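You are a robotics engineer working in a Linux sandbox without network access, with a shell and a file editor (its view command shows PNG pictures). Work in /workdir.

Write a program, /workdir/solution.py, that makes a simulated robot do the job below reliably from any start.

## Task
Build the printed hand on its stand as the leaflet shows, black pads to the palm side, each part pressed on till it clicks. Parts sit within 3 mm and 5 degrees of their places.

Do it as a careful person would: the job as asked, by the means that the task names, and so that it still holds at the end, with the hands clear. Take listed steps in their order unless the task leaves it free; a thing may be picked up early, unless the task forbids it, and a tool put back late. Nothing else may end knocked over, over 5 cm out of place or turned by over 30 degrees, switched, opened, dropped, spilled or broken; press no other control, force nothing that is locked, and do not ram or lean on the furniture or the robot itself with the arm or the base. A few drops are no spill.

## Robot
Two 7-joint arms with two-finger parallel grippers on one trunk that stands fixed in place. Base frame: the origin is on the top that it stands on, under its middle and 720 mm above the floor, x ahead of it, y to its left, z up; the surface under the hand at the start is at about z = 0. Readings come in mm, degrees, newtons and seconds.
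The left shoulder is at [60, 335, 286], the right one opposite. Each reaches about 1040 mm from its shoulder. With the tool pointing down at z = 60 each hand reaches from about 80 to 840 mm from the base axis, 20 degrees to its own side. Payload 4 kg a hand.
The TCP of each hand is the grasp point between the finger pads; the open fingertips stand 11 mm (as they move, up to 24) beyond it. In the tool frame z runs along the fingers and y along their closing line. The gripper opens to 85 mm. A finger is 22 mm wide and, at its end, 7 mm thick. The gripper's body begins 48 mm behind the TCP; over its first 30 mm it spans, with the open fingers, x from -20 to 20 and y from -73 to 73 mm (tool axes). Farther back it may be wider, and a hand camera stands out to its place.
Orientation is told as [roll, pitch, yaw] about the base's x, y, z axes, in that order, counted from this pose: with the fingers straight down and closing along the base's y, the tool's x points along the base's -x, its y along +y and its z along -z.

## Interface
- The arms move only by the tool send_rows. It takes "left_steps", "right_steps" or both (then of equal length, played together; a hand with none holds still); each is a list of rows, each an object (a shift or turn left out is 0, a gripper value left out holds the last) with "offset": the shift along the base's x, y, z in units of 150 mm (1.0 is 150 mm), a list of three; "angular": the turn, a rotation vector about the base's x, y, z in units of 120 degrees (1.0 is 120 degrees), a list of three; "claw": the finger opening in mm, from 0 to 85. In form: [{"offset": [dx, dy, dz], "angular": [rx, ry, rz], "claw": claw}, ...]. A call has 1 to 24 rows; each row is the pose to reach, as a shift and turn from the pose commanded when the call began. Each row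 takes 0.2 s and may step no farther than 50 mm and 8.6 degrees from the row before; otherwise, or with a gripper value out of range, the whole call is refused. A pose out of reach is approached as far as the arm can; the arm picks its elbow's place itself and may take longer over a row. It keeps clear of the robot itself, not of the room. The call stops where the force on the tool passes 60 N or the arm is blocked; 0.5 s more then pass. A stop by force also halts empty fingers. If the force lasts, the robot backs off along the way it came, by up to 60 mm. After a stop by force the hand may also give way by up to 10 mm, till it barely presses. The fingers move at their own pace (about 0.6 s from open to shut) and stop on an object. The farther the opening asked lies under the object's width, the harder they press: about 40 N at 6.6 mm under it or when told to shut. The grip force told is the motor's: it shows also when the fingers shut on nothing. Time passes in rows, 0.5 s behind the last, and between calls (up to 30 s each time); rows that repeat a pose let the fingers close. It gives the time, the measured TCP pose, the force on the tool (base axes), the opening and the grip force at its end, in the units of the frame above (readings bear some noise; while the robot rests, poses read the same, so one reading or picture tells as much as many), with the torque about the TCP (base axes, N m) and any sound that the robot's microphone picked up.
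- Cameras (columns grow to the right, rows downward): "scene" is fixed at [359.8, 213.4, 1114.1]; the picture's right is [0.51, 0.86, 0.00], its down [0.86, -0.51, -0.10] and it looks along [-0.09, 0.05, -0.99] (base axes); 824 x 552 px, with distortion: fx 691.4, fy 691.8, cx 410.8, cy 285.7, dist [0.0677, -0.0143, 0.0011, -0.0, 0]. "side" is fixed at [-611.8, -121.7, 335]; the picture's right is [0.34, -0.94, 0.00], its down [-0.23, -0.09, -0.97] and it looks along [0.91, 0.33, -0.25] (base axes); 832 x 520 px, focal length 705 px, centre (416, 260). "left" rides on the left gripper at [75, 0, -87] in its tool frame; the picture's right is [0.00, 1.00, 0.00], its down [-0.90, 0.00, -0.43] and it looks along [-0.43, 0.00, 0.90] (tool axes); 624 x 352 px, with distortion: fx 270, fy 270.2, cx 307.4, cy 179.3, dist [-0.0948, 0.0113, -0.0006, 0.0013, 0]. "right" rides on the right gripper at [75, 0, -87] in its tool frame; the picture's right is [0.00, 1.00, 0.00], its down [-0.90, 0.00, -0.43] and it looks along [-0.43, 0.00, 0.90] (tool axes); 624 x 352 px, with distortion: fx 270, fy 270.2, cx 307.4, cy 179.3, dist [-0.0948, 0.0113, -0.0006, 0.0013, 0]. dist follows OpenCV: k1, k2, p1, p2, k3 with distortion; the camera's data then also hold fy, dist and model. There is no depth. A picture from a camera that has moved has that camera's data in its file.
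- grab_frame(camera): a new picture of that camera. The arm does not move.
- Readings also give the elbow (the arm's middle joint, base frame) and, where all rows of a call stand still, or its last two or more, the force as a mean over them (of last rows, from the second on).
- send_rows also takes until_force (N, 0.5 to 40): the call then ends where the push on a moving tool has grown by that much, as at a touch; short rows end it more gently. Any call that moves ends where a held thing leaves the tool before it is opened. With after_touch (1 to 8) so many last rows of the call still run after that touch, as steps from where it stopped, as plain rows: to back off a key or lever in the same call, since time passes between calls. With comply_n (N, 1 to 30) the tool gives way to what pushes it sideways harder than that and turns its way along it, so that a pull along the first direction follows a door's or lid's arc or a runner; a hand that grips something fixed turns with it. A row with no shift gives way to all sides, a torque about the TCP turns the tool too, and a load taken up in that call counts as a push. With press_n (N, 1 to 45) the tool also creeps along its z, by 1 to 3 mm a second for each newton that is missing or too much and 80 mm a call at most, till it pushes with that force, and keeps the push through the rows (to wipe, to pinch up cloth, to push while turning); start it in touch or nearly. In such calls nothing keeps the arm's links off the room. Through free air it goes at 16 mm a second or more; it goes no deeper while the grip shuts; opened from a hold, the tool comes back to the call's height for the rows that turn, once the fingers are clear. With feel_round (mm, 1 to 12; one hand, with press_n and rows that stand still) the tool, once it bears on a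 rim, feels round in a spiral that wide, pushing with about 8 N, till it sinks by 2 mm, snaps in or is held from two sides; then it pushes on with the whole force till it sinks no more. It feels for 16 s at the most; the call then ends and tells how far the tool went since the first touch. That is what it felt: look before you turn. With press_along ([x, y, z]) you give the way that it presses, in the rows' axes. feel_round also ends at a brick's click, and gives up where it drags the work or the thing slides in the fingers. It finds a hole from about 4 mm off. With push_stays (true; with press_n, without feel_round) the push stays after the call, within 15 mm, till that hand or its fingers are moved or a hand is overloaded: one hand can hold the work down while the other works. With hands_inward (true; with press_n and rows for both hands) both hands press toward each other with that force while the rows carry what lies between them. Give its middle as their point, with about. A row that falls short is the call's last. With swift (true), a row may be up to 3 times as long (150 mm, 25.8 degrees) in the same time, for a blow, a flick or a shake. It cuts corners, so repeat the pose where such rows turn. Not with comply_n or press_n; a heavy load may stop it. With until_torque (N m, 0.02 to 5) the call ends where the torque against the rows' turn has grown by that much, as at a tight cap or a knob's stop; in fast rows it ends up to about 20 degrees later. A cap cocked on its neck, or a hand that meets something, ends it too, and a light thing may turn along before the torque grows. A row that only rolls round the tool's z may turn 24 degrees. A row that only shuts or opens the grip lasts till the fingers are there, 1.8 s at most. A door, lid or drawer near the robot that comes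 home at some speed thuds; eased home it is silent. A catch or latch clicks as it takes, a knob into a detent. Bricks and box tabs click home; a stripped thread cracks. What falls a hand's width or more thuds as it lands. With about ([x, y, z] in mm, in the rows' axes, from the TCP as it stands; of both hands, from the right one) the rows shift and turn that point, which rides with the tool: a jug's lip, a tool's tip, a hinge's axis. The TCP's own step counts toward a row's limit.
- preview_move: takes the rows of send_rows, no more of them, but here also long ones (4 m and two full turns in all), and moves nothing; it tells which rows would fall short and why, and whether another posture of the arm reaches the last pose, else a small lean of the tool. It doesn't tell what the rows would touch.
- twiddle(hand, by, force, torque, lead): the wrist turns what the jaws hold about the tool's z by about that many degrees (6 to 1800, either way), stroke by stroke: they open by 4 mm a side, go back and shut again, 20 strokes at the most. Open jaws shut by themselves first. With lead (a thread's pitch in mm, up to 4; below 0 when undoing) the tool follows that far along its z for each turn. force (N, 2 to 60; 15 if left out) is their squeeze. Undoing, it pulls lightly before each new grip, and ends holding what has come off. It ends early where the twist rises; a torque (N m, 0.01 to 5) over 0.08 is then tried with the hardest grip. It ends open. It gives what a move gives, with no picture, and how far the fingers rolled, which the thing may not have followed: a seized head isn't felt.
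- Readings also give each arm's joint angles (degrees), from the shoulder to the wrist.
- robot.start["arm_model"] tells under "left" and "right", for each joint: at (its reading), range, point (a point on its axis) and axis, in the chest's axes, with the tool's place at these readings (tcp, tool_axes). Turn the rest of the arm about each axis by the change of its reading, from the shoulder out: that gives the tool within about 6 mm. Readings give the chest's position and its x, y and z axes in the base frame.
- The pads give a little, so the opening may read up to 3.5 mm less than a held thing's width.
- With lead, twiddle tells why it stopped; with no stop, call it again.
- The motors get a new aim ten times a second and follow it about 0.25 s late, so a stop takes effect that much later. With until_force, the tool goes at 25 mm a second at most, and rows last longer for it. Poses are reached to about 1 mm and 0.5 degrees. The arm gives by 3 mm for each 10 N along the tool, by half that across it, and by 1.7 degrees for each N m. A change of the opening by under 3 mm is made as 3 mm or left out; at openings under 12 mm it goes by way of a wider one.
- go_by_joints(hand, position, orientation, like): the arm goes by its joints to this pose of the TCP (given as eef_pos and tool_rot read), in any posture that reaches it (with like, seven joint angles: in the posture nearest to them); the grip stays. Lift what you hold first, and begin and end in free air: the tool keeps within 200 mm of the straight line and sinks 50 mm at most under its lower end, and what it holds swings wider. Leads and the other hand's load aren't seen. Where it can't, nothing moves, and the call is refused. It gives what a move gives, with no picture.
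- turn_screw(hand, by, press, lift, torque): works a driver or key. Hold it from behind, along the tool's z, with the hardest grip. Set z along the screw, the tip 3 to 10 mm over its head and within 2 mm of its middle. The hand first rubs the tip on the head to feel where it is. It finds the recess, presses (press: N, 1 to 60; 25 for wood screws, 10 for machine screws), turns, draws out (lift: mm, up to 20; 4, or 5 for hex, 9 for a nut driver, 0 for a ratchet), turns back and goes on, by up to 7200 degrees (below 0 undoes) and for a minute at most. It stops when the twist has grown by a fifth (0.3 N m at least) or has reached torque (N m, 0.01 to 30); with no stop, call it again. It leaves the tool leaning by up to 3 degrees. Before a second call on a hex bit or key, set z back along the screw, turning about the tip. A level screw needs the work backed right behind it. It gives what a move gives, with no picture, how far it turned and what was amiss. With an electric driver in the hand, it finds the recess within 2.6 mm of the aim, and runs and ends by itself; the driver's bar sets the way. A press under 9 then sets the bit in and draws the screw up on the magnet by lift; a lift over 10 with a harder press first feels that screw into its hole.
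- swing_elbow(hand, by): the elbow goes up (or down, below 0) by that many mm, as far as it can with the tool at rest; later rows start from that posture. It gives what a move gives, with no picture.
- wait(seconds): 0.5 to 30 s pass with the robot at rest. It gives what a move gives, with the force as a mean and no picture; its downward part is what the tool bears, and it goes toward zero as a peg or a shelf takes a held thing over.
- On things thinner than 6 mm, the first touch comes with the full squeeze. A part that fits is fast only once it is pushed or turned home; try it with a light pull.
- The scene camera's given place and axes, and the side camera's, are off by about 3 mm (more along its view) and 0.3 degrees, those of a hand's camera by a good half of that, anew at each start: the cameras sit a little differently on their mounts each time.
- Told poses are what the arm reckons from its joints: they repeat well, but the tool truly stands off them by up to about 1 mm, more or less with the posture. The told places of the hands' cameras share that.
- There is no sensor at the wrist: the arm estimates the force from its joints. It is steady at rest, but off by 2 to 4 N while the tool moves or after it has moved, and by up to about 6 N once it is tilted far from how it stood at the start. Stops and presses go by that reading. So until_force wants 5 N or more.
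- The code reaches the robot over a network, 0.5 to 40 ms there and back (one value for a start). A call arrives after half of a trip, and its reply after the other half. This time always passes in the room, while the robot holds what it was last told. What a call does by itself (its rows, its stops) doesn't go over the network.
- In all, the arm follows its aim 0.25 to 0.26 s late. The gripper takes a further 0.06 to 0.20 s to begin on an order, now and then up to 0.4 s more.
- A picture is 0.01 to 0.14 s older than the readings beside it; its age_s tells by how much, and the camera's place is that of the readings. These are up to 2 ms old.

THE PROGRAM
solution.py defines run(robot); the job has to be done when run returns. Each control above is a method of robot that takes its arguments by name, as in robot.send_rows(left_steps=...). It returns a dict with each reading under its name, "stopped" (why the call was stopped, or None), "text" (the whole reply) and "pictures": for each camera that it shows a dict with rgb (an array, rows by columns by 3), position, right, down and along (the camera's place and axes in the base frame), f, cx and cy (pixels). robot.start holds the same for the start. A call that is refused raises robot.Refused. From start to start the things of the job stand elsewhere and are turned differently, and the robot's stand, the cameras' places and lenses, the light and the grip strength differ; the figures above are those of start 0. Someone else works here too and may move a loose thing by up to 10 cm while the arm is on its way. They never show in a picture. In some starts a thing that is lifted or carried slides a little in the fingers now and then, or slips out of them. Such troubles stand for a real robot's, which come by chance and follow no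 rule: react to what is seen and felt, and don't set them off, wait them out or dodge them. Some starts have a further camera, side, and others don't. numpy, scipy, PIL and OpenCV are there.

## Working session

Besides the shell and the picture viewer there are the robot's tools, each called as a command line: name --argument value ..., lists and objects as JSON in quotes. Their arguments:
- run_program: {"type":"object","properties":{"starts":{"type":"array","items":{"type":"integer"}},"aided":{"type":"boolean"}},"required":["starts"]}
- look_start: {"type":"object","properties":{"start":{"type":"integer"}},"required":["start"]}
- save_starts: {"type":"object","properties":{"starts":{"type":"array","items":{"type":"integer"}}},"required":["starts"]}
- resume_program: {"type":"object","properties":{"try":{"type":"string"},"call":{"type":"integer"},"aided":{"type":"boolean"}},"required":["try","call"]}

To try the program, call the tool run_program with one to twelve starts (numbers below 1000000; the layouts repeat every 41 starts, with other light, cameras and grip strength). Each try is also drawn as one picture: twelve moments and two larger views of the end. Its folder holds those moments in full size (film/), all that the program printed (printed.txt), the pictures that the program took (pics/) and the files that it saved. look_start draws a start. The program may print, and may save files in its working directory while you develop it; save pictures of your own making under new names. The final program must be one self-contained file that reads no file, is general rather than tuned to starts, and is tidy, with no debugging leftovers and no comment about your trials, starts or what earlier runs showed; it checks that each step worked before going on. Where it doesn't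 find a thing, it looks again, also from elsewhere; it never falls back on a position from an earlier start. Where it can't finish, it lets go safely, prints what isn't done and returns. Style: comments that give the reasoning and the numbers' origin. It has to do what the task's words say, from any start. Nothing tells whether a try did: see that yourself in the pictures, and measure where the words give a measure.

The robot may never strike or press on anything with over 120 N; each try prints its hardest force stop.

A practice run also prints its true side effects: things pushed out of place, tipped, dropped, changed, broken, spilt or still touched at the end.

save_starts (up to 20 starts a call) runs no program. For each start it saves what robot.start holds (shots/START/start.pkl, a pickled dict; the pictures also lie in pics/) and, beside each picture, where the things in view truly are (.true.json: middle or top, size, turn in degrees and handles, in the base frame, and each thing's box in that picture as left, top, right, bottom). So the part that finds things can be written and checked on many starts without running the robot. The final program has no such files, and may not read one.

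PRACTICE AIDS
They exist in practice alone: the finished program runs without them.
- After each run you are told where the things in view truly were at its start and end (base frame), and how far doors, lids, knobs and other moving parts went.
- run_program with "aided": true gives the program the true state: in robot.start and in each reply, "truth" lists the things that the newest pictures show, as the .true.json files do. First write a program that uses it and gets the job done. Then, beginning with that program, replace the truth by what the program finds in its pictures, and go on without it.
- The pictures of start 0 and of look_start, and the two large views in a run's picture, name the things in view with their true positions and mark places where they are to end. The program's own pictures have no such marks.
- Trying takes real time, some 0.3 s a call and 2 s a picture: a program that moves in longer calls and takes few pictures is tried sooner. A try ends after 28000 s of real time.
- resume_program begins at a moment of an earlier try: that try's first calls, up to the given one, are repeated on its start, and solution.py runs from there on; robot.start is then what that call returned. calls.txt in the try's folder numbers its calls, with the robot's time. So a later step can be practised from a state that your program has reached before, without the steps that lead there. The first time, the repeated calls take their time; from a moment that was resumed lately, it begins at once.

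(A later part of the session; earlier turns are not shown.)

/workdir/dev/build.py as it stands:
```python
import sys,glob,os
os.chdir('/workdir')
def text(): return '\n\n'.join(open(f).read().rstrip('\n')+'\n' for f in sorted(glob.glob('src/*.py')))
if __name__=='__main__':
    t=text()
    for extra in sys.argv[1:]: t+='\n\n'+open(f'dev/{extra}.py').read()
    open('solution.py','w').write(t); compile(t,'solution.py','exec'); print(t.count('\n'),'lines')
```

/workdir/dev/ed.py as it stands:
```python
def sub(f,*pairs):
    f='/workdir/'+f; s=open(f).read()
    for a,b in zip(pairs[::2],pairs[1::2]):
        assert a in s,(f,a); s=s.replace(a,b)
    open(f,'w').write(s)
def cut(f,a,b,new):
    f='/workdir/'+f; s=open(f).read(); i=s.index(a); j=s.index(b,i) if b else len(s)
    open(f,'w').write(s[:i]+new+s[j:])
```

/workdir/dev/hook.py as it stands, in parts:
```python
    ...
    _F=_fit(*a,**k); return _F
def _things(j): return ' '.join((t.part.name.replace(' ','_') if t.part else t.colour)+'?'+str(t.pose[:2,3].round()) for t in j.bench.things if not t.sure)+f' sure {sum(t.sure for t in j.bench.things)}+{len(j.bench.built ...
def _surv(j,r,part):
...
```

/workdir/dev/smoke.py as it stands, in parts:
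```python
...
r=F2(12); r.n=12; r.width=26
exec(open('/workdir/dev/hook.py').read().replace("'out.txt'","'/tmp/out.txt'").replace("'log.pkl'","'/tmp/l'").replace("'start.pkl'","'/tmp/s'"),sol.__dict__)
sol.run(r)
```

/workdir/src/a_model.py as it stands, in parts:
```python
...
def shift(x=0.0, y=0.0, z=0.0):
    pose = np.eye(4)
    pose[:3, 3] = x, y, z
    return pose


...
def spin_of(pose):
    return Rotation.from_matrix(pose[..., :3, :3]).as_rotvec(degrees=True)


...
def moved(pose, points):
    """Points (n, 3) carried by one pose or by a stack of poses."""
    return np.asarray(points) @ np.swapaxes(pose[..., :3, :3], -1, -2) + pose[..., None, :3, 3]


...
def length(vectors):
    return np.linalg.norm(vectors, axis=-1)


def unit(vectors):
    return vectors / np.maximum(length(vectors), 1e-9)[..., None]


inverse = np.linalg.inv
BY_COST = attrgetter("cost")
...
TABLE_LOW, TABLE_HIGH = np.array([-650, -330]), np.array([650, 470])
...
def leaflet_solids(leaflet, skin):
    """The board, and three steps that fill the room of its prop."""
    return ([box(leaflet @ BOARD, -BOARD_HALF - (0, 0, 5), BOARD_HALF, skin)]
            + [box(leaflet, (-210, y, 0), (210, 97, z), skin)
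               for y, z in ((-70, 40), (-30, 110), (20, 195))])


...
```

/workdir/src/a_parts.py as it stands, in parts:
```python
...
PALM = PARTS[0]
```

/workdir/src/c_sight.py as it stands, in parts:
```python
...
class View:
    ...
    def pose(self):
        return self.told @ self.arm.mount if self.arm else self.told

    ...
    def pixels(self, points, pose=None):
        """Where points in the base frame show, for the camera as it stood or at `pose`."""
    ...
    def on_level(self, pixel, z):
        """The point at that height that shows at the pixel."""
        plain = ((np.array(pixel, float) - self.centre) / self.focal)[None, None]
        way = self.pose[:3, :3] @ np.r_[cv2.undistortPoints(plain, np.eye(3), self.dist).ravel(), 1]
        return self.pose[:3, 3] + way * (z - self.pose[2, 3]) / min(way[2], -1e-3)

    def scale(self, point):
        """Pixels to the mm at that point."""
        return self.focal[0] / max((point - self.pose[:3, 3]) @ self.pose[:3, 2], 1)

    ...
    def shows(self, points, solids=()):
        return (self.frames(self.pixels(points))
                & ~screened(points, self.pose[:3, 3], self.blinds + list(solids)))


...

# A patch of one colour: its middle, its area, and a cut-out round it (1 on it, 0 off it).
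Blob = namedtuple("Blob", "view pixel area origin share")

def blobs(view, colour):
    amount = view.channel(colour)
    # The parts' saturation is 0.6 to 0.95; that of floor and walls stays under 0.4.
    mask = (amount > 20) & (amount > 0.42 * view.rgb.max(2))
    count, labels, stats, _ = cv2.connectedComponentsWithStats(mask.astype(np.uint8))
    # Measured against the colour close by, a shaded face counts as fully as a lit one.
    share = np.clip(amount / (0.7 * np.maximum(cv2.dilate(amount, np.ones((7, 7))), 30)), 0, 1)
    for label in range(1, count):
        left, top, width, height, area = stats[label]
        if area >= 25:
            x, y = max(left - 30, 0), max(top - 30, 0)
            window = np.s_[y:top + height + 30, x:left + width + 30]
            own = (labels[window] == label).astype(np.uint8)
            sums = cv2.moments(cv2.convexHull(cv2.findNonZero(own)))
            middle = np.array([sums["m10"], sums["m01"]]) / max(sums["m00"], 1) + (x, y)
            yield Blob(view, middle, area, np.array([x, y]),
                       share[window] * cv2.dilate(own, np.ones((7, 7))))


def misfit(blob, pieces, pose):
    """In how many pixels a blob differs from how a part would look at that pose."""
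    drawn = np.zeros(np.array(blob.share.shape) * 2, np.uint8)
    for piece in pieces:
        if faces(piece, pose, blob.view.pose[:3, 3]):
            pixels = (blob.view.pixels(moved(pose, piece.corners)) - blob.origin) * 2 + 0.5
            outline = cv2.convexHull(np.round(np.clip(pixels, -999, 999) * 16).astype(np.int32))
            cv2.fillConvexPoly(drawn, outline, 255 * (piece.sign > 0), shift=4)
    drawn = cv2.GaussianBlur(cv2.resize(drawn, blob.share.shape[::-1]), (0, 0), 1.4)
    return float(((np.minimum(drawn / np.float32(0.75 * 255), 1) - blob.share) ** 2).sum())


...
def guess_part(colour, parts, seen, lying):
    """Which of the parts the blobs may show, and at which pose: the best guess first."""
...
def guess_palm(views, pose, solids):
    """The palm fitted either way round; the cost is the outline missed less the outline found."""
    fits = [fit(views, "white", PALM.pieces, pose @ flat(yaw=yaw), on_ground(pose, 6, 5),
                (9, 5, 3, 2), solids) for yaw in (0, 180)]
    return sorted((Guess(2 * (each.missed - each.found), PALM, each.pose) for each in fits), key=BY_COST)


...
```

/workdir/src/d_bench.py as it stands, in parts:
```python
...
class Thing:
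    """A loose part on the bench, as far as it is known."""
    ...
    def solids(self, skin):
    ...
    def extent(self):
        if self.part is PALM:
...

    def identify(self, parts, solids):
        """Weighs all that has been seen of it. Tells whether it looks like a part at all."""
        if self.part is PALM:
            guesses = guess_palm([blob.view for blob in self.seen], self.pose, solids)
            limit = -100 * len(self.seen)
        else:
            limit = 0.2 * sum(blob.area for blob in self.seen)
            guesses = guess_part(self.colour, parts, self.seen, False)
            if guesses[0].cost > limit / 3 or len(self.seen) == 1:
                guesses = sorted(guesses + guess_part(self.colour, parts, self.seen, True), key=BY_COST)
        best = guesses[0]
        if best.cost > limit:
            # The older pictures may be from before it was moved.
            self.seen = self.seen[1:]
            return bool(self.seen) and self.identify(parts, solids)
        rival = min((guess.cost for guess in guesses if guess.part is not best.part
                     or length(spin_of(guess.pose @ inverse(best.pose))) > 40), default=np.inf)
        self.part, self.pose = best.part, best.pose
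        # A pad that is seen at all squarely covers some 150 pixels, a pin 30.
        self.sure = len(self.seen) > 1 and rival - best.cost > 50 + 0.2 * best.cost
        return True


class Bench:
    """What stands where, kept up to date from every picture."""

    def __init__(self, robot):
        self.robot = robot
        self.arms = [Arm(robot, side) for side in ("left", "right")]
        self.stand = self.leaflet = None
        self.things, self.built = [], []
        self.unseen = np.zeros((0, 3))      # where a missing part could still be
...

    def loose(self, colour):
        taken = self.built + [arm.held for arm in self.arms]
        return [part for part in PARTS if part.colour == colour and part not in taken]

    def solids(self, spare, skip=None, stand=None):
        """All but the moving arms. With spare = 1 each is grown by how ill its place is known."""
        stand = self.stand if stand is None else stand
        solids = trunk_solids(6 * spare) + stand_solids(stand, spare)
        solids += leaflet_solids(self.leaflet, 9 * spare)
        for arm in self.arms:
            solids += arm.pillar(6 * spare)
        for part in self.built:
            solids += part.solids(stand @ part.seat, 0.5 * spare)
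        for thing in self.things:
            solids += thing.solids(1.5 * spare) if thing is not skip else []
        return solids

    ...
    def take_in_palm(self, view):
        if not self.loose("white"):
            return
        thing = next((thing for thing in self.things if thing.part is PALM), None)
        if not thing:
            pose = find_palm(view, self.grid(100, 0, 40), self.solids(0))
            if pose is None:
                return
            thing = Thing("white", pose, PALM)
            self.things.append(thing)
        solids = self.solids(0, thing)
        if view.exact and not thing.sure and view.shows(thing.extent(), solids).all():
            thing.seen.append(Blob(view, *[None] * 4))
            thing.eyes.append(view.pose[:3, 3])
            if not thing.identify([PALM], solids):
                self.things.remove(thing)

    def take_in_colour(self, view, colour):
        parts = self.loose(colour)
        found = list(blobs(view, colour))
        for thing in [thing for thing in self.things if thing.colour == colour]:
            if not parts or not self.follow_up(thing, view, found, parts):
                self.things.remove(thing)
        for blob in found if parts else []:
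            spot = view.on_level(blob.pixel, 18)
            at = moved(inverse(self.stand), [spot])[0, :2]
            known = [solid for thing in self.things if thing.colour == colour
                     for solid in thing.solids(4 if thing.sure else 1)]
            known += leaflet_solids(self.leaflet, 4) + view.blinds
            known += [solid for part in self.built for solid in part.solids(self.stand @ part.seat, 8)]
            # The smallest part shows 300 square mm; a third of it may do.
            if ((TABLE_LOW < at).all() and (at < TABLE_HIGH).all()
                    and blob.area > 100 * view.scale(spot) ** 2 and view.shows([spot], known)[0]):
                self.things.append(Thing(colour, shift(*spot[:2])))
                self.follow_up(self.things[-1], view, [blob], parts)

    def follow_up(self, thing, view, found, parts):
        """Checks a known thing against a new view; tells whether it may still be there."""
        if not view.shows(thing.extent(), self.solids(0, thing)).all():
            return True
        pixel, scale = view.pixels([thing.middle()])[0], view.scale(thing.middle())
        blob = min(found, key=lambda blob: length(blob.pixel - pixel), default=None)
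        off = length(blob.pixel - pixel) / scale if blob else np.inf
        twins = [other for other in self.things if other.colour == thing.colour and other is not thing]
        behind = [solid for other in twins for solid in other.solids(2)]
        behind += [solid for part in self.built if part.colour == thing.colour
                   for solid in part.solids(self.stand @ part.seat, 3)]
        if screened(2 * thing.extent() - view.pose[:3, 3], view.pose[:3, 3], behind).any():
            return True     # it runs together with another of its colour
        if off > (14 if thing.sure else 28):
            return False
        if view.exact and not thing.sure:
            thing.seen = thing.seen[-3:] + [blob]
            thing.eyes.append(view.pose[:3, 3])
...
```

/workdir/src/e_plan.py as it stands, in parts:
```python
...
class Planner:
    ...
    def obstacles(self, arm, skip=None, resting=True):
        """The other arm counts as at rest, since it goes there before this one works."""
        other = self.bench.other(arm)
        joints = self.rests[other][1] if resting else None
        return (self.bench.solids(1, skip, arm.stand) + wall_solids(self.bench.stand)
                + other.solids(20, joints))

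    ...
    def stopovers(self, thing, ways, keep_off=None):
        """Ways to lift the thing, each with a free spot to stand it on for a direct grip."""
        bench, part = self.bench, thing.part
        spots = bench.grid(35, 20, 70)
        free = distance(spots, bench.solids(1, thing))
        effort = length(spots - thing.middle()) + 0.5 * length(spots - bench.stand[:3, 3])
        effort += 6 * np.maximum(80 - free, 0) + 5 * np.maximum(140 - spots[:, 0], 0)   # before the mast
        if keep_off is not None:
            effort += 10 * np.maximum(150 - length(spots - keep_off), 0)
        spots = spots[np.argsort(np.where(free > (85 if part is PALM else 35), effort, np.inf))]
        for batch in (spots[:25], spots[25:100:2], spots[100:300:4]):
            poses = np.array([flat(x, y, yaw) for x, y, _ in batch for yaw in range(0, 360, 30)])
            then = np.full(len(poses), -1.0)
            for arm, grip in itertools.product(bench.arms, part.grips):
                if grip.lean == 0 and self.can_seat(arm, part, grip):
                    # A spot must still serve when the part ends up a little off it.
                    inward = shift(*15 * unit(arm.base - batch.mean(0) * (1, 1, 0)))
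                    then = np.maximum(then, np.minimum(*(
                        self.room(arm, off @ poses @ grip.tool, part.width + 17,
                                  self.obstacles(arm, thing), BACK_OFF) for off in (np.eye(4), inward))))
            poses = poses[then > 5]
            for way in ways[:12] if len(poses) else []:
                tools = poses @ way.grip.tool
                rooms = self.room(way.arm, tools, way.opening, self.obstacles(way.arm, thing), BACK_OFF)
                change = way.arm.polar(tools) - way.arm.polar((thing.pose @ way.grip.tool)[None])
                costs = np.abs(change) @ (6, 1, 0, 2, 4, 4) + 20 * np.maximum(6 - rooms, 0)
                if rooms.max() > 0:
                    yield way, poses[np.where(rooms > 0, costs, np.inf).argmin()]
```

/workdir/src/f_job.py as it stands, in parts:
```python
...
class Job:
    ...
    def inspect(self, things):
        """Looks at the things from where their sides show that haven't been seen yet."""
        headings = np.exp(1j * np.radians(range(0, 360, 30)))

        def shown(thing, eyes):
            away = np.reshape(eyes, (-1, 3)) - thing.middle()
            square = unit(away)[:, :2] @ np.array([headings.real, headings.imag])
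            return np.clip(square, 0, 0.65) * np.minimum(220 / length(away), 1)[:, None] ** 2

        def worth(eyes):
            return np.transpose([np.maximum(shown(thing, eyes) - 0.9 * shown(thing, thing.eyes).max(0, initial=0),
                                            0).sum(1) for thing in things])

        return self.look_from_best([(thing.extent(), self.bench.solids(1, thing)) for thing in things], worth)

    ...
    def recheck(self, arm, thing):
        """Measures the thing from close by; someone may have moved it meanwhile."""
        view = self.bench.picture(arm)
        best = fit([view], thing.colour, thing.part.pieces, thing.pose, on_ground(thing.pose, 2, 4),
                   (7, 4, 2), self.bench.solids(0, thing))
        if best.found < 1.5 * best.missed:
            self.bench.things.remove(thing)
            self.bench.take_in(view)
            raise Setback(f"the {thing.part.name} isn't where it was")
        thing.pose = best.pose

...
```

View /workdir/start0/pics/000_scene.png

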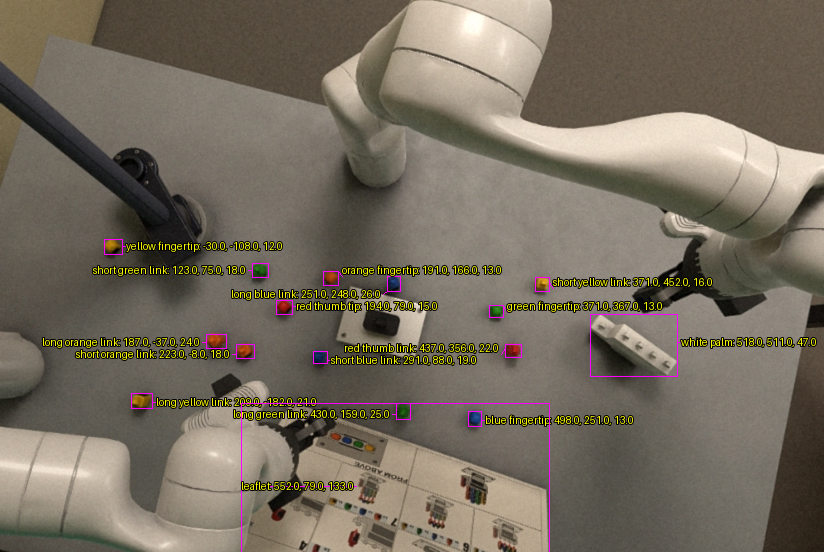

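```bash
cd /workdir && export OMP_NUM_THREADS=1 OPENBLAS_NUM_THREADS=1 && cat > /tmp/e.py <<'EOF'
import sys; sys.path.insert(0,'/workdir/dev')
from ed import *
sub('src/c_sight.py','''# A patch of one colour: its middle, its area, and a cut-out round it (1 on it, 0 off it).
Blob = namedtuple("Blob", "view pixel area origin share")''','''# A patch of one colour: its convex outline, middle and area, and a cut-out (1 on it, 0 off it).
Blob = namedtuple("Blob", "view outline pixel area origin share", defaults=[None] * 5)''',
'''            sums = cv2.moments(cv2.convexHull(cv2.findNonZero(own)))
            middle = np.array([sums["m10"], sums["m01"]]) / max(sums["m00"], 1) + (x, y)
            yield Blob(view, middle, area, np.array([x, y]),''','''            outline = (cv2.convexHull(cv2.findNonZero(own)) + (x, y)).astype(np.float32)
            sums = cv2.moments(outline)
            middle = np.array([sums["m10"], sums["m01"]]) / max(sums["m00"], 1)
            yield Blob(view, outline, middle, area, np.array([x, y]),''',
'''def misfit(blob''','''def covers(blob, point):
    """Whether the point shows on the blob, give or take what the camera's place is off by."""
    inside = cv2.pointPolygonTest(blob.outline, blob.view.pixels([point])[0].tolist(), True)
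    return inside / blob.view.scale(point) > (-2 if blob.view.exact else -9)


def misfit(blob''')
cut('src/d_bench.py','    def identify(self','class Bench','''    def identify(self, blob, parts, solids=()):
        """Weighs a new sight of it with the last three, or alone: it may have been nudged since."""
        for seen in [self.seen[-3:] + [blob]] + [[blob]] * bool(self.seen):
            if self.part is PALM:
                guesses = guess_palm([each.view for each in seen], self.pose, solids)
                limit = -100 * len(seen)
            else:
                limit = 0.2 * sum(each.area for each in seen)
                guesses = guess_part(self.colour, parts, seen, False)
                if guesses[0].cost > limit / 3 or len(seen) == 1:
                    guesses = sorted(guesses + guess_part(self.colour, parts, seen, True), key=BY_COST)
            best = guesses[0]
            if best.cost < limit:
                rival = min((guess.cost for guess in guesses if guess.part is not best.part
                             or length(spin_of(guess.pose @ inverse(best.pose))) > 40), default=np.inf)
                self.part, self.pose, self.seen = best.part, best.pose, seen
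                # A pad that is seen at all squarely covers some 150 pixels, a pin 30.
                self.sure = len(seen) > 1 and rival - best.cost > 50 + 0.2 * best.cost
                return True
        return False


''')
cut('src/d_bench.py','''            thing.seen.append(Blob(view''',None,'''            thing.eyes.append(view.pose[:3, 3])
            if not thing.identify(Blob(view), [PALM], solids):
                self.things.remove(thing)

    def take_in_colour(self, view, colour):
        """Forgets what is no longer there, notes what is new, and examines what shows whole."""
        parts, found = self.loose(colour), list(blobs(view, colour))
        screens = self.solids(0.5, self.coloured(colour))
        for thing in self.coloured(colour):
            if not parts or (view.shows(thing.extent(), screens).all()
                             and not any(covers(blob, thing.middle()) for blob in found)):
                self.things.remove(thing)
        for blob in sorted(found, key=lambda blob: -blob.area) if parts else []:
            if any(covers(blob, moved(self.stand @ part.seat, [part.middle])[0])
                   for part in self.built if part.colour == colour):
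                continue
            owners = [thing for thing in self.coloured(colour) if covers(blob, thing.middle())]
            owners = owners or self.note(blob, colour)
            if not owners or not view.exact or not view.shows(owners[0].extent(), screens).all():
                continue
            for thing in owners:
                thing.eyes.append(view.pose[:3, 3])
            # Rough sightings may well be of one and the same thing.
            thing = max(owners, key=lambda thing: len(thing.seen))
            if (not thing.sure and sum(bool(each.seen) for each in owners) < 2
                    and thing.identify(blob, parts)):
                self.settle_twins(thing, owners)

    def note(self, blob, colour):
        """Makes a new thing of a blob, unless it is a glimpse of something known."""
        view = blob.view
        spot = view.on_level(blob.pixel, 18)
        at = moved(inverse(self.stand), [spot])[0, :2]
        known = [solid for thing in self.coloured(colour) for solid in thing.solids(4 if thing.sure else 1)]
        known += leaflet_solids(self.leaflet, 4)
        known += [solid for part in self.built for solid in part.solids(self.stand @ part.seat, 8)]
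        # The smallest part shows 300 square mm; a third of it may do. Flat sights tell no place.
        if ((TABLE_LOW < at).all() and (at < TABLE_HIGH).all() and blob.area > 100 * view.scale(spot) ** 2
                and unit(view.pose[:3, 3] - spot)[2] > 0.4 and view.shows([spot], known)[0]):
            self.things.append(Thing(colour, shift(*spot[:2])))
            return self.things[-1:]
        return []

    def settle_twins(self, thing, owners):
        """No two things stand on one spot, and there is only one of each part."""
        for other in self.coloured(thing.colour):
            if other is thing:
                continue
            if other in owners or length(other.middle() - thing.middle()) < 16:
                self.things.remove(other)
            elif thing.sure and other.sure and other.part is thing.part:
                other.sure, other.seen, other.eyes = False, [], []
''')
sub('src/d_bench.py','''    def loose(self''','''    def coloured(self, colour):
        return [thing for thing in self.things if thing.colour == colour]

    def loose(self''','def solids(self, spare, skip=None, stand=None):','def solids(self, spare, skip=(), stand=None):','if thing is not skip else []','if thing not in skip else []','solids = self.solids(0, thing)','solids = self.solids(0, [thing])')
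sub('src/e_plan.py','self.bench.solids(1, skip, arm.stand)','self.bench.solids(1, [skip], arm.stand)','bench.solids(1, thing)','bench.solids(1, [thing])')
sub('src/f_job.py','self.bench.solids(1, thing)','self.bench.solids(1, [thing])','self.bench.solids(0, thing)','self.bench.solids(0, [thing])')
sub('dev/hook.py',"""def _things(j): return ' '.join((t.part.name.replace(' ','_') if t.part else t.colour)+'?'+str(t.pose[:2,3].round()) for t in j.bench.things if not t.sure)""","""def _things(j): return ' '.join(t.colour[0]+(str(t.part.step) if t.part else '')+'?%d,%d'%tuple(t.pose[:2,3]) for t in j.bench.things if not t.sure)""")
EOF
python /tmp/e.py && grep -n "solids(" dev/fake.py dev/why.py | head; time python dev/smoke.py; cut -c1-220 /tmp/out.txt | head -50
```

```text
dev/why.py:5:    for p in b.built: N+=['B:'+p.name]*len(p.solids(np.eye(4),0))
dev/why.py:7:        if t is not skip: N+=[t.part.name]*len(t.solids(0))
Setback: the palm isn't in the fingers as it was.
CRASH RuntimeError('still holding')
built 0 clock 0.0 real 27 cpu 29
[20 0] calibrate left mount [0.01, 0.13, 0.65, 0.09, 0.0, -0.03] stand [267.03, 46.99, 0.02, -0.0, -0.0, -91.97] leaflet  r?391,-308 r3?335,150 o?220,-371 o?162,-232 o7?89,27 y?181,-93 g6?286,-135 g?294,277 b?280,-202 b?
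[33 0] calibrate right mount [0.03, 0.19, 0.55, 0.13, -0.01, -0.01] stand [267.03, 46.99, 0.02, -0.0, -0.0, -92.03] leaflet  r?391,-308 o?220,-371 o?162,-232 y6?184,-89 g7?297,281 b?280,-202 b?326,-218 b?285,353 b?318,-1
[36 0] inspect True right r4?395,-306 o5?222,-364 o6?166,-229 g7?297,281 b5?279,-196 b6?327,-214 b?285,353 sure 7+0
[38 0] inspect True right r4?395,-306 o5?220,-365 g7?297,281 b?285,353 sure 10+0
[40 0] inspect True right o5?221,-364 g7?297,281 b?285,353 sure 11+0
[43 0] inspect True left o5?221,-364 b7?289,358 sure 12+0
[45 0] inspect True left o5?221,-364 sure 13+0
[48 0] inspect True right  sure 14+0
[50 0] search True 200  sure 14+0
[52 0] search True 195 w2?308,492 sure 14+0
[56 0] inspect True left  sure 15+0
[56 0]     thumb tip  4
[56 0]     thumb link  4
[56 0]     long orange link  4
[56 0]     short orange link  4
[56 0]     orange fingertip  9
[56 0]     long yellow link  6
[56 0]     short yellow link  6
[56 0]     yellow fingertip  9
[56 0]     long green link  7
[56 0]     short green link  6
[56 0]     green fingertip  4
[56 0]     long blue link  4
[56 0]     short blue link  3
[56 0]     blue fingertip  3
[56 0]     palm  2
[56 0] survey palm  sure 15+0
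[59 0] recheck  (221, 0)
[61 0] recheck  (247, 0)
[63 0] lift True palm left lean0 skew0 open43 cost3 w26
[66 0] SETBACK the palm isn't in the fingers as it was
Traceback (most recent call last):
  File "/workdir/src/f_job.py", line 274, in work
    self.add(part)
    ~~~~~~~~^^^^^^
  File "<string>", line 35, in g
  File "/workdir/src/f_job.py", line 254, in add
    return self.press_on(way.arm)
           ~~~~~~~~~~~~~^^^^^^^^^
  File "<string>", line 35, in g
  File "/workdir/src/f_job.py", line 228, in press_on
    self.carry(arm, shift(z=part.hover) @ seat)
    ~~~~~~~~~~^^^^^^^^^^^^^^^^^^^^^^^^^^^^^^^^^
  File "/workdir/src/f_job.py", line 201, in carry
    self.measure_hold(arm)
    ~~~~~~~~~~~~~~~~~^^^^^
  File "<string>", line 35, in g
  File "/workdir/src/f_job.py", line 193, in measure_hold
    raise Setback(f"the {part.name} isn't in the fingers as it was")
sol.Setback: the palm isn't in the fingers as it was
real	0m27.901s
user	0m27.531s
sys	0m1.146s
```

```bash
cd /workdir && python dev/build.py hook
```

```text
1659 lines
```

run_program --starts '[12,0,3,20]' --aided true

```text
start 12: the program ran to its end; ended at 628 s after 224 calls; force stops 0; side effects: none; picture: runs/014_start12/film.png
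truly, at the start (base frame, mm): white palm middle [323.0, 492.0, 47.0], turned -22.0 degrees; long yellow link middle [186.0, 71.0, 21.0], turned -176.0 degrees; long green link middle [241.0, 176.0, 25.0], turned 4.0 degrees; long blue link middle [280.0, -197.0, 26.0], turned 71.0 degrees; long orange link middle [221.0, -366.0, 24.0], turned 29.0 degrees; red thumb link middle [336.0, 151.0, 22.0], turned 144.0 degrees; short yellow link middle [184.0, -90.0, 16.0], turned -134.0 degrees; short green link middle [287.0, -137.0, 18.0], turned -142.0 degrees; short blue link middle [327.0, -215.0, 19.0], turned -127.0 degrees; short orange link middle [165.0, -229.0, 18.0], turned 173.0 degrees; red thumb tip middle [395.0, -307.0, 15.0], turned -32.0 degrees; yellow fingertip middle [188.0, -10.0, 12.0], turned -149.0 degrees; green fingertip middle [298.0, 282.0, 13.0], turned -20.0 degrees; blue fingertip middle [290.0, 358.0, 13.0], turned 53.0 degrees; orange fingertip middle [89.0, 28.0, 13.0], turned -143.0 degrees; leaflet middle [536.0, 5.0, 133.0], turned -89.0 degrees
truly, at the end (base frame, mm): white palm middle [323.0, 492.0, 47.0], turned -22.0 degrees; long yellow link middle [186.0, 71.0, 21.0], turned -176.0 degrees; long green link middle [241.0, 176.0, 25.0], turned 4.0 degrees; long blue link middle [280.0, -197.0, 26.0], turned 71.0 degrees; long orange link middle [221.0, -366.0, 24.0], turned 29.0 degrees; red thumb link middle [336.0, 151.0, 22.0], turned 144.0 degrees; short yellow link middle [184.0, -90.0, 16.0], turned -134.0 degrees; short green link middle [287.0, -137.0, 18.0], turned -142.0 degrees; short blue link middle [327.0, -215.0, 19.0], turned -127.0 degrees; short orange link middle [165.0, -229.0, 18.0], turned 173.0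 degrees; red thumb tip middle [395.0, -307.0, 15.0], turned -32.0 degrees; yellow fingertip middle [188.0, -10.0, 12.0], turned -149.0 degrees; green fingertip middle [298.0, 282.0, 13.0], turned -20.0 degrees; blue fingertip middle [290.0, 358.0, 13.0], turned 53.0 degrees; orange fingertip middle [89.0, 28.0, 13.0], turned -143.0 degrees
Setback: the palm isn't to be found.
Setback: the palm isn't to be found.
Setback: the palm isn't to be found.
Setback: the palm isn't where it was.
Setback: the palm isn't to be found.
Setback: the palm isn't to be found.
built 0 clock 628.3 real 666 cpu 128

start 0: the program ran to its end; ended at 400 s after 181 calls; force stops 0; side effects: hand green is still touched; picture: runs/014_start0/film.png
truly, at the start (base frame, mm): white palm middle [518.0, 511.0, 47.0], turned -157.0 degrees; long yellow link middle [209.0, -182.0, 21.0], turned -134.0 degrees; long green link middle [430.0, 159.0, 25.0], turned 125.0 degrees; long blue link middle [251.0, 248.0, 26.0], turned 81.0 degrees; long orange link middle [187.0, -37.0, 24.0], turned 19.0 degrees; red thumb link middle [437.0, 356.0, 22.0], turned 140.0 degrees; short yellow link middle [371.0, 452.0, 16.0], turned -134.0 degrees; short green link middle [123.0, 75.0, 18.0], turned -20.0 degrees; short blue link middle [291.0, 88.0, 19.0], turned 54.0 degrees; short orange link middle [223.0, -8.0, 18.0], turned 95.0 degrees; red thumb tip middle [194.0, 79.0, 15.0], turned 107.0 degrees; yellow fingertip middle [-30.0, -108.0, 12.0], turned 102.0 degrees; green fingertip middle [371.0, 367.0, 13.0], turned 154.0 degrees; blue fingertip middle [498.0, 251.0, 13.0], turned 42.0 degrees; orange fingertip middle [191.0, 166.0, 13.0], turned 18.0 degrees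; leaflet middle [552.0, 79.0, 133.0], turned -139.0 degrees
truly, at the end (base frame, mm): white palm middle [285.0, 190.0, 73.0], turned -135.0 degrees; long yellow link middle [320.0, 225.0, 131.0], turned -134.0 degrees; long green link middle [305.0, 208.0, 199.0], turned 47.0 degrees; long blue link middle [251.0, 248.0, 26.0], turned 81.0 degrees; long orange link middle [270.0, 175.0, 134.0], turned -135.0 degrees; red thumb link middle [250.0, 155.0, 88.0], turned -134.0 degrees; short yellow link middle [371.0, 452.0, 16.0], turned -134.0 degrees; short green link middle [123.0, 75.0, 18.0], turned -20.0 degrees; short blue link middle [291.0, 88.0, 19.0], turned 54.0 degrees; short orange link middle [223.0, -8.0, 18.0], turned 95.0 degrees; red thumb tip middle [250.0, 155.0, 115.0], turned -135.0 degrees; yellow fingertip middle [-30.0, -108.0, 12.0], turned 102.0 degrees; green fingertip middle [371.0, 367.0, 13.0], turned 154.0 degrees; blue fingertip middle [498.0, 251.0, 13.0], turned 42.0 degrees; orange fingertip middle [191.0, 166.0, 13.0], turned 18.0 degrees; leaflet middle [552.0, 79.0, 133.0], turned -139.0 degrees
Setback: the long green link didn't click.
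CRASH RuntimeError('still holding')
built 5 clock 400.1 real 465 cpu 44

start 3: the program ran to its end; ended at 817 s after 411 calls; force stops 0; side effects: none; picture: runs/014_start3/film.png
truly, at the start (base frame, mm): white palm middle [192.0, 68.0, 47.0], turned 20.0 degrees; long yellow link middle [174.0, -213.0, 21.0], turned 4.0 degrees; long green link middle [494.0, -30.0, 25.0], turned -34.0 degrees; long blue link middle [243.0, -706.0, 26.0], turned -170.0 degrees; long orange link middle [112.0, -553.0, 24.0], turned 85.0 degrees; red thumb link middle [229.0, -123.0, 22.0], turned -63.0 degrees; short yellow link middle [85.0, -124.0, 16.0], turned 149.0 degrees; short green link middle [324.0, -374.0, 18.0], turned -43.0 degrees; short blue link middle [248.0, -365.0, 19.0], turned 65.0 degrees; short orange link middle [366.0, -429.0, 18.0], turned 180.0 degrees; red thumb tip middle [353.0, -292.0, 15.0], turned 158.0 degrees; yellow fingertip middle [287.0, -416.0, 12.0], turned -124.0 degrees; green fingertip middle [397.0, -38.0, 13.0], turned 2.0 degrees; blue fingertip middle [388.0, -153.0, 13.0], turned -109.0 degrees; orange fingertip middle [413.0, 170.0, 13.0], turned 106.0 degrees; leaflet middle [524.0, -372.0, 133.0], turned -90.0 degrees
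truly, at the end (base frame, mm): white palm middle [267.0, -264.0, 73.0], turned -90.0 degrees; long yellow link middle [267.0, -215.0, 131.0], turned -89.0 degrees; long green link middle [267.0, -238.0, 135.0], turned -90.0 degrees; long blue link middle [267.0, -262.0, 136.0], turned -89.0 degrees; long orange link middle [267.0, -285.0, 134.0], turned -90.0 degrees; red thumb link middle [267.0, -314.0, 88.0], turned -91.0 degrees; short yellow link middle [267.0, -215.0, 157.0], turned -90.0 degrees; short green link middle [267.0, -238.0, 167.0], turned -90.0 degrees; short blue link middle [267.0, -262.0, 171.0], turned -91.0 degrees; short orange link middle [267.0, -285.0, 166.0], turned -89.0 degrees; red thumb tip middle [267.0, -314.0, 115.0], turned -88.0 degrees; yellow fingertip middle [267.0, -215.0, 174.0], turned -90.0 degrees; green fingertip middle [267.0, -238.0, 188.0], turned -90.0 degrees; blue fingertip middle [267.0, -262.0, 193.0], turned -90.0 degrees; orange fingertip middle [267.0, -285.0, 186.0], turned -89.0 degrees
Setback: the thumb link isn't where it was.
Setback: the long blue link isn't where it was.
Setback: the yellow fingertip isn't where it was.
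Setback: the blue fingertip isn't where it was.
built 15 clock 817.1 real 1001 cpu 59

start 20: the program ran to its end; ended at 831 s after 420 calls; force stops 0; side effects: none; picture: runs/014_start20/film.png
truly, at the start (base frame, mm): white palm middle [481.0, 150.0, 47.0], turned -110.0 degrees; long yellow link middle [239.0, -435.0, 21.0], turned 72.0 degrees; long green link middle [95.0, -7.0, 25.0], turned -160.0 degrees; long blue link middle [292.0, -291.0, 26.0], turned 99.0 degrees; long orange link middle [338.0, -401.0, 24.0], turned 30.0 degrees; red thumb link middle [300.0, 182.0, 22.0], turned 162.0 degrees; short yellow link middle [160.0, -122.0, 16.0], turned -64.0 degrees; short green link middle [203.0, -361.0, 18.0], turned -57.0 degrees; short blue link middle [424.0, -576.0, 19.0], turned 63.0 degrees; short orange link middle [182.0, -224.0, 18.0], turned 64.0 degrees; red thumb tip middle [167.0, -534.0, 15.0], turned -127.0 degrees; yellow fingertip middle [340.0, -242.0, 12.0], turned -49.0 degrees; green fingertip middle [392.0, -311.0, 13.0], turned -70.0 degrees; blue fingertip middle [270.0, 88.0, 13.0], turned 171.0 degrees; orange fingertip middle [394.0, -193.0, 13.0], turned 118.0 degrees; leaflet middle [543.0, -241.0, 133.0], turned -89.0 degrees
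truly, at the end (base frame, mm): white palm middle [267.0, -164.0, 73.0], turned -90.0 degrees; long yellow link middle [267.0, -115.0, 131.0], turned -90.0 degrees; long green link middle [267.0, -138.0, 135.0], turned -90.0 degrees; long blue link middle [267.0, -162.0, 136.0], turned -90.0 degrees; long orange link middle [267.0, -185.0, 134.0], turned -90.0 degrees; red thumb link middle [267.0, -214.0, 88.0], turned -92.0 degrees; short yellow link middle [267.0, -115.0, 157.0], turned -90.0 degrees; short green link middle [267.0, -138.0, 167.0], turned -90.0 degrees; short blue link middle [267.0, -162.0, 171.0], turned -90.0 degrees; short orange link middle [267.0, -185.0, 166.0], turned -90.0 degrees; red thumb tip middle [267.0, -214.0, 115.0], turned -90.0 degrees; yellow fingertip middle [267.0, -115.0, 174.0], turned -89.0 degrees; green fingertip middle [267.0, -138.0, 188.0], turned -91.0 degrees; blue fingertip middle [267.0, -162.0, 193.0], turned -89.0 degrees; orange fingertip middle [267.0, -185.0, 186.0], turned -90.0 degrees
Setback: the short orange link isn't where it was.
Setback: the short blue link isn't where it was.
built 15 clock 831.3 real 1000 cpu 60
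```

```bash
cd /workdir && ls runs/014_start3 && cut -c1-250 runs/014_start3/out.txt | head -130
```

```text
calls.txt
film
film.png
log.pkl
out.txt
pics
printed.txt
solution.py
start.pkl
[1 0]   reply grab_frame {'taken': ''}
[4 2]   reply grab_frame {'taken': ''}
[5 2]   reply grab_frame {'taken': ''}
[6 2]   reply grab_frame {'taken': ''}
[10 21]   reply grab_frame {'taken': ''}
[13 32]   reply grab_frame {'taken': ''}
[15 36]   reply grab_frame {'taken': ''}
[17 42]   reply grab_frame {'taken': ''}
[19 47]   reply grab_frame {'taken': ''}
[21 52]   reply grab_frame {'taken': ''}
[21 52] calibrate left mount [0.59, -0.95, -4.71, -0.14, 0.07, 0.06] stand [266.89, -250.5, -0.21, -0.0, -0.0, -90.02] leaflet [-0.2 -0.6  0.   0.   0.   0.5] w2?180,64 r3?227,-122 r4?353,-292 o?413,171 o?367,-427 y5?173,-212 y?86,-122 g?499,-28 g6?3
[25 70]   reply grab_frame {'taken': ''}
[27 77]   reply grab_frame {'taken': ''}
[29 83]   reply grab_frame {'taken': ''}
[31 88]   reply grab_frame {'taken': ''}
[33 93]   reply grab_frame {'taken': ''}
[33 93] calibrate right mount [-0.56, 0.21, -1.9, -0.15, -0.02, 0.25] stand [267.66, -250.53, -0.08, 0.0, 0.0, -89.99] leaflet [-0.  -1.7  0.   0.   0.   0.5] w2?180,64 r4?354,-292 o?413,171 o?367,-427 y?86,-122 g?499,-28 g?397,-36 b?388,-151 b?241,-
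[34 93]   reply grab_frame {'taken': ''}
[36 100]   reply grab_frame {'taken': ''}
[36 100] inspect True right w2?180,64 r4?354,-292 o?413,171 o?367,-427 y?86,-122 g5?496,-31 g7?397,-39 b7?388,-156 b?241,-709 o?115,-554 sure 5+0
[38 105]   reply grab_frame {'taken': ''}
[38 105] inspect True right w2?180,64 o?413,171 o?367,-427 y?86,-122 g5?496,-31 g7?397,-39 b7?388,-153 b?241,-709 o?115,-554 sure 6+0
[40 116]   reply grab_frame {'taken': ''}
[40 116] inspect True right w2?179,63 o?413,171 o?367,-427 y6?82,-123 b7?388,-152 b?241,-709 o?115,-554 sure 8+0
[42 124]   reply grab_frame {'taken': ''}
[42 124] inspect True right w2?179,63 o?413,171 o?367,-427 y6?82,-123 b7?388,-152 b5?242,-708 o5?110,-553 sure 8+0
[44 128]   reply grab_frame {'taken': ''}
[44 128] inspect True right w2?179,63 o?413,171 o6?368,-426 y6?82,-123 b7?388,-152 sure 10+0
[48 138]   reply grab_frame {'taken': ''}
[48 138] inspect True right o7?413,170 o6?368,-426 y6?83,-124 sure 12+0
[50 143]   reply grab_frame {'taken': ''}
[50 143] inspect True right o6?368,-426 y6?83,-124 sure 13+0
[52 153]   reply grab_frame {'taken': ''}
[52 153] search True 173 o6?367,-429 y6?84,-124 sure 13+0
[54 164]   reply grab_frame {'taken': ''}
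[54 164] inspect True right y6?84,-124 sure 14+0
[57 172]   reply grab_frame {'taken': ''}
[57 172] inspect True right  sure 15+0
[57 172]     palm err[1.2 0.5 0. ] yaw-0 tilt0/0 2
[57 172]     thumb link err[-1.4 -0.4  0. ] yaw-2 tilt0/0 7
[57 172]     thumb tip err[-1.5  0.4 -0.5] yaw1 tilt0/0 7
[57 172]     orange fingertip err[ 0.1 -1.5 -0.5] yaw-0 tilt0/0 2
[57 172]     short orange link err[-1.3  1.3 -0.5] yaw-2 tilt0/0 3
[57 172]     long yellow link err[-0.5  0.5 -0.5] yaw-0 tilt0/0 7
[57 172]     short yellow link err[-0.   0.3 -0.5] yaw1 tilt0/0 4
[57 172]     long green link err[ 2.   0.2 -0.5] yaw-4 tilt0/0 2
[57 172]     short green link err[ 2.  -0.5  0. ] yaw-1 tilt0/0 6
[57 172]     green fingertip err[ 1.  -1.  -0.5] yaw-0 tilt0/0 4
[57 172]     short blue link err[-1.1 -0.7  0. ] yaw2 tilt0/0 8
[57 172]     blue fingertip err[0.1 0.7 0. ] yaw1 tilt0/0 7
[57 172]     yellow fingertip err[ 2.   0.9 -0.5] yaw0 tilt0/0 8
[57 172]     long blue link err[-0.6  0.6  0. ] yaw-7 tilt0/0 2
[57 172]     long orange link err[0.1 0.2 0. ] yaw8 tilt0/0 3
[57 172] survey palm  sure 15+0
[61 181]   reply grab_frame {'taken': ''}
[61 181] recheck err[0.9 0.4 0. ] yaw-0 tilt0/0 (159, 1)
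[63 183]   reply grab_frame {'taken': ''}
[63 183] recheck err[0.7 0.4 0. ] yaw0 tilt0/0 (106, 54)
[65 186] lift True palm right lean0 skew0 open43 cost5 w26.0
[67 190]   reply grab_frame {'taken': ''}
[67 190] measure_hold err[ 0.6  0.9 -0.8] yaw-0 tilt1/0 (140, 20) change 1.1 hold [-0.5  0.3 84.8] w26.0
[69 193] touch True at [ 0.4 -0.1  0.7] F[0.4, -0.4, 1.6]
[70 196]   reply send_rows {'heard': 'snap'}
[70 196] press None at [ 0.2 -0.  -0.8] F[-3.9, -1.1, 28.9]
[72 198] press_on palm err[ 0.8  0.7 -0.1] yaw0 tilt0/0
[73 198]   reply grab_frame {'taken': ''}
[73 198] survey thumb link  sure 14+1
[78 213]   reply grab_frame {'taken': ''}
[78 213] recheck err[ 0.2 -0.4  0. ] yaw2 tilt0/0 (62, 16)
[80 216]   reply grab_frame {'taken': ''}
[80 216] recheck err[ 0.  -0.6  0. ] yaw1 tilt0/0 (115, 38)
[82 219] lift True thumb link left lean0 skew0 open36.0 cost0 w18.4
[84 220]   reply grab_frame {'taken': ''}
[84 220] measure_hold err[0.1 0.2 0.2] yaw0 tilt1/0 (109, 42) change 0.6 hold [-1.1  0.  37.7] w18.4
[89 225]   reply grab_frame {'taken': ''}
[89 225] set_down r3?252,-126 sure 13+1
[90 225]   reply grab_frame {'taken': ''}
[93 232]   reply grab_frame {'taken': ''}
[93 232] inspect True left  sure 14+1
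[93 232] survey thumb link  sure 14+1
[98 246]   reply grab_frame {'taken': ''}
[98 246] SETBACK the thumb link isn't where it was
[99 246]   reply grab_frame {'taken': ''}
[102 252]   reply grab_frame {'taken': ''}
[102 252] inspect True right  sure 14+1
[102 252] survey thumb link  sure 14+1
[107 266]   reply grab_frame {'taken': ''}
[107 266] recheck err[0.7 0.2 0. ] yaw-1 tilt0/0 (55, 23)
[109 269]   reply grab_frame {'taken': ''}
[109 269] recheck err[ 0.6 -0.3  0. ] yaw1 tilt0/0 (99, 38)
[111 272] lift True thumb link left lean0 skew0 open36.0 cost50 w18.4
[114 276]   reply grab_frame {'taken': ''}
[114 276] measure_hold err[ 0.3 -0.4 -0.1] yaw0 tilt2/0 (80, 53) change 0.9 hold [-0.9  0.4 37.7] w18.4
[116 280] touch True at [-0.9 -0.   1.9] F[0.7, -0.4, 1.7]
[117 282]   reply send_rows {'heard': 'snap'}
[117 282] press None at [-0.4 -0.2  0.5] F[-3.1, 11.4, 28.6]
[119 285] press_on thumb link err[ 0.2 -0.1 -0.2] yaw1 tilt0/0
[120 285]   reply grab_frame {'taken': ''}
[120 285] survey thumb tip  sure 13+2
[125 299]   reply grab_frame {'taken': ''}
[125 299] recheck err[ 0.  -0.2 -0.5] yaw4 tilt0/0 (60, 22)
[127 302]   reply grab_frame {'taken': ''}
[127 302] recheck err[ 0.7  0.3 -0.5] yaw2 tilt0/0 (92, 38)
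[129 304] lift True thumb tip right lean0 skew0 open36.0 cost19 w18.8
[131 310]   reply grab_frame {'taken': ''}
[131 310] measure_hold err[ 1.8 -0.  -0.7] yaw-2 tilt1/1 (62, 66) change 1.4 hold [-1.3  0.7 27.9] w18.8
[134 314] touch True at [-0.   0.9  8.8] F[0.1, 1.0, 1.5]
[135 317]   reply send_rows {'stopped': 'stopped in row 5 (right hand): it sank and bears again, or is held from two sides; the commanded pose is now the measured one', 'the right tool went since the first touch': [0.0, -0.7, -7.4], 'heard': 'snap'}
[135 317] press stopped in row 5 (right hand): it sank and bears again, or is held from two sides; the commanded pose is now the measured one at [ 1.4 -0.1 -1. ] F[0.0, -0.5, 2.2]
[137 319] press_on thumb tip err[ 0.2  0.7 -0.6] yaw-2 tilt0/0
[138 319]   reply grab_frame {'taken': ''}
[138 319] survey long yellow link  sure 12+3
[144 334]   reply grab_frame {'taken': ''}
[144 334] recheck err[ 0.2 -0.1 -0.5] yaw-1 tilt0/0 (52, 24)
[146 337]   reply grab_frame {'taken': ''}
[146 337] recheck err[-0.   0.1 -0.5] yaw-2 tilt0/0 (97, 37)
[148 339] lift True long yellow link left lean0 skew0 open36.0 cost60 w18.4
[151 354]   reply grab_frame {'taken': ''}
[151 354] measure_hold err[ 1.5 -0.5 -2. ] yaw-1 tilt2/0 (73, 56) change 2.4 hold [-1.5 -0.4 36.7] w18.4
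[153 357] touch True at [ 0.1 -0.4  8.4] F[0.9, -0.3, 1.7]
[154 360]   reply send_rows {'stopped': 'stopped in row 5 (left hand): it sank and bears again, or is held from two sides; the commanded pose is now the measured one', 'the left tool went since the first touch': [-0.3, -1.5, -10.0], 'heard': 'snap'}
[154 360] press stopped in row 5 (left hand): it sank and bears again, or is held from two sides; the commanded pose is now the measured one at [ 2.4 -0.6 -1.6] F[-0.2, -0.5, 1.3]
[156 362] press_on long yellow link err[-0.5 -0.1 -0.7] yaw-1 tilt0/0
[157 362]   reply grab_frame {'taken': ''}
[157 362] survey long orange link  sure 11+4
[162 376]   reply grab_frame {'taken': ''}
[162 376] recheck err[ 0.4 -0.   0. ] yaw6 tilt0/0 (80, 27)
[164 379]   reply grab_frame {'taken': ''}
[164 379] recheck err[ 1.7 -0.2  0. ] yaw3 tilt0/0 (121, 45)
[167 382] lift True long orange link right lean-15 skew0 open36.0 cost15 w18.8
```

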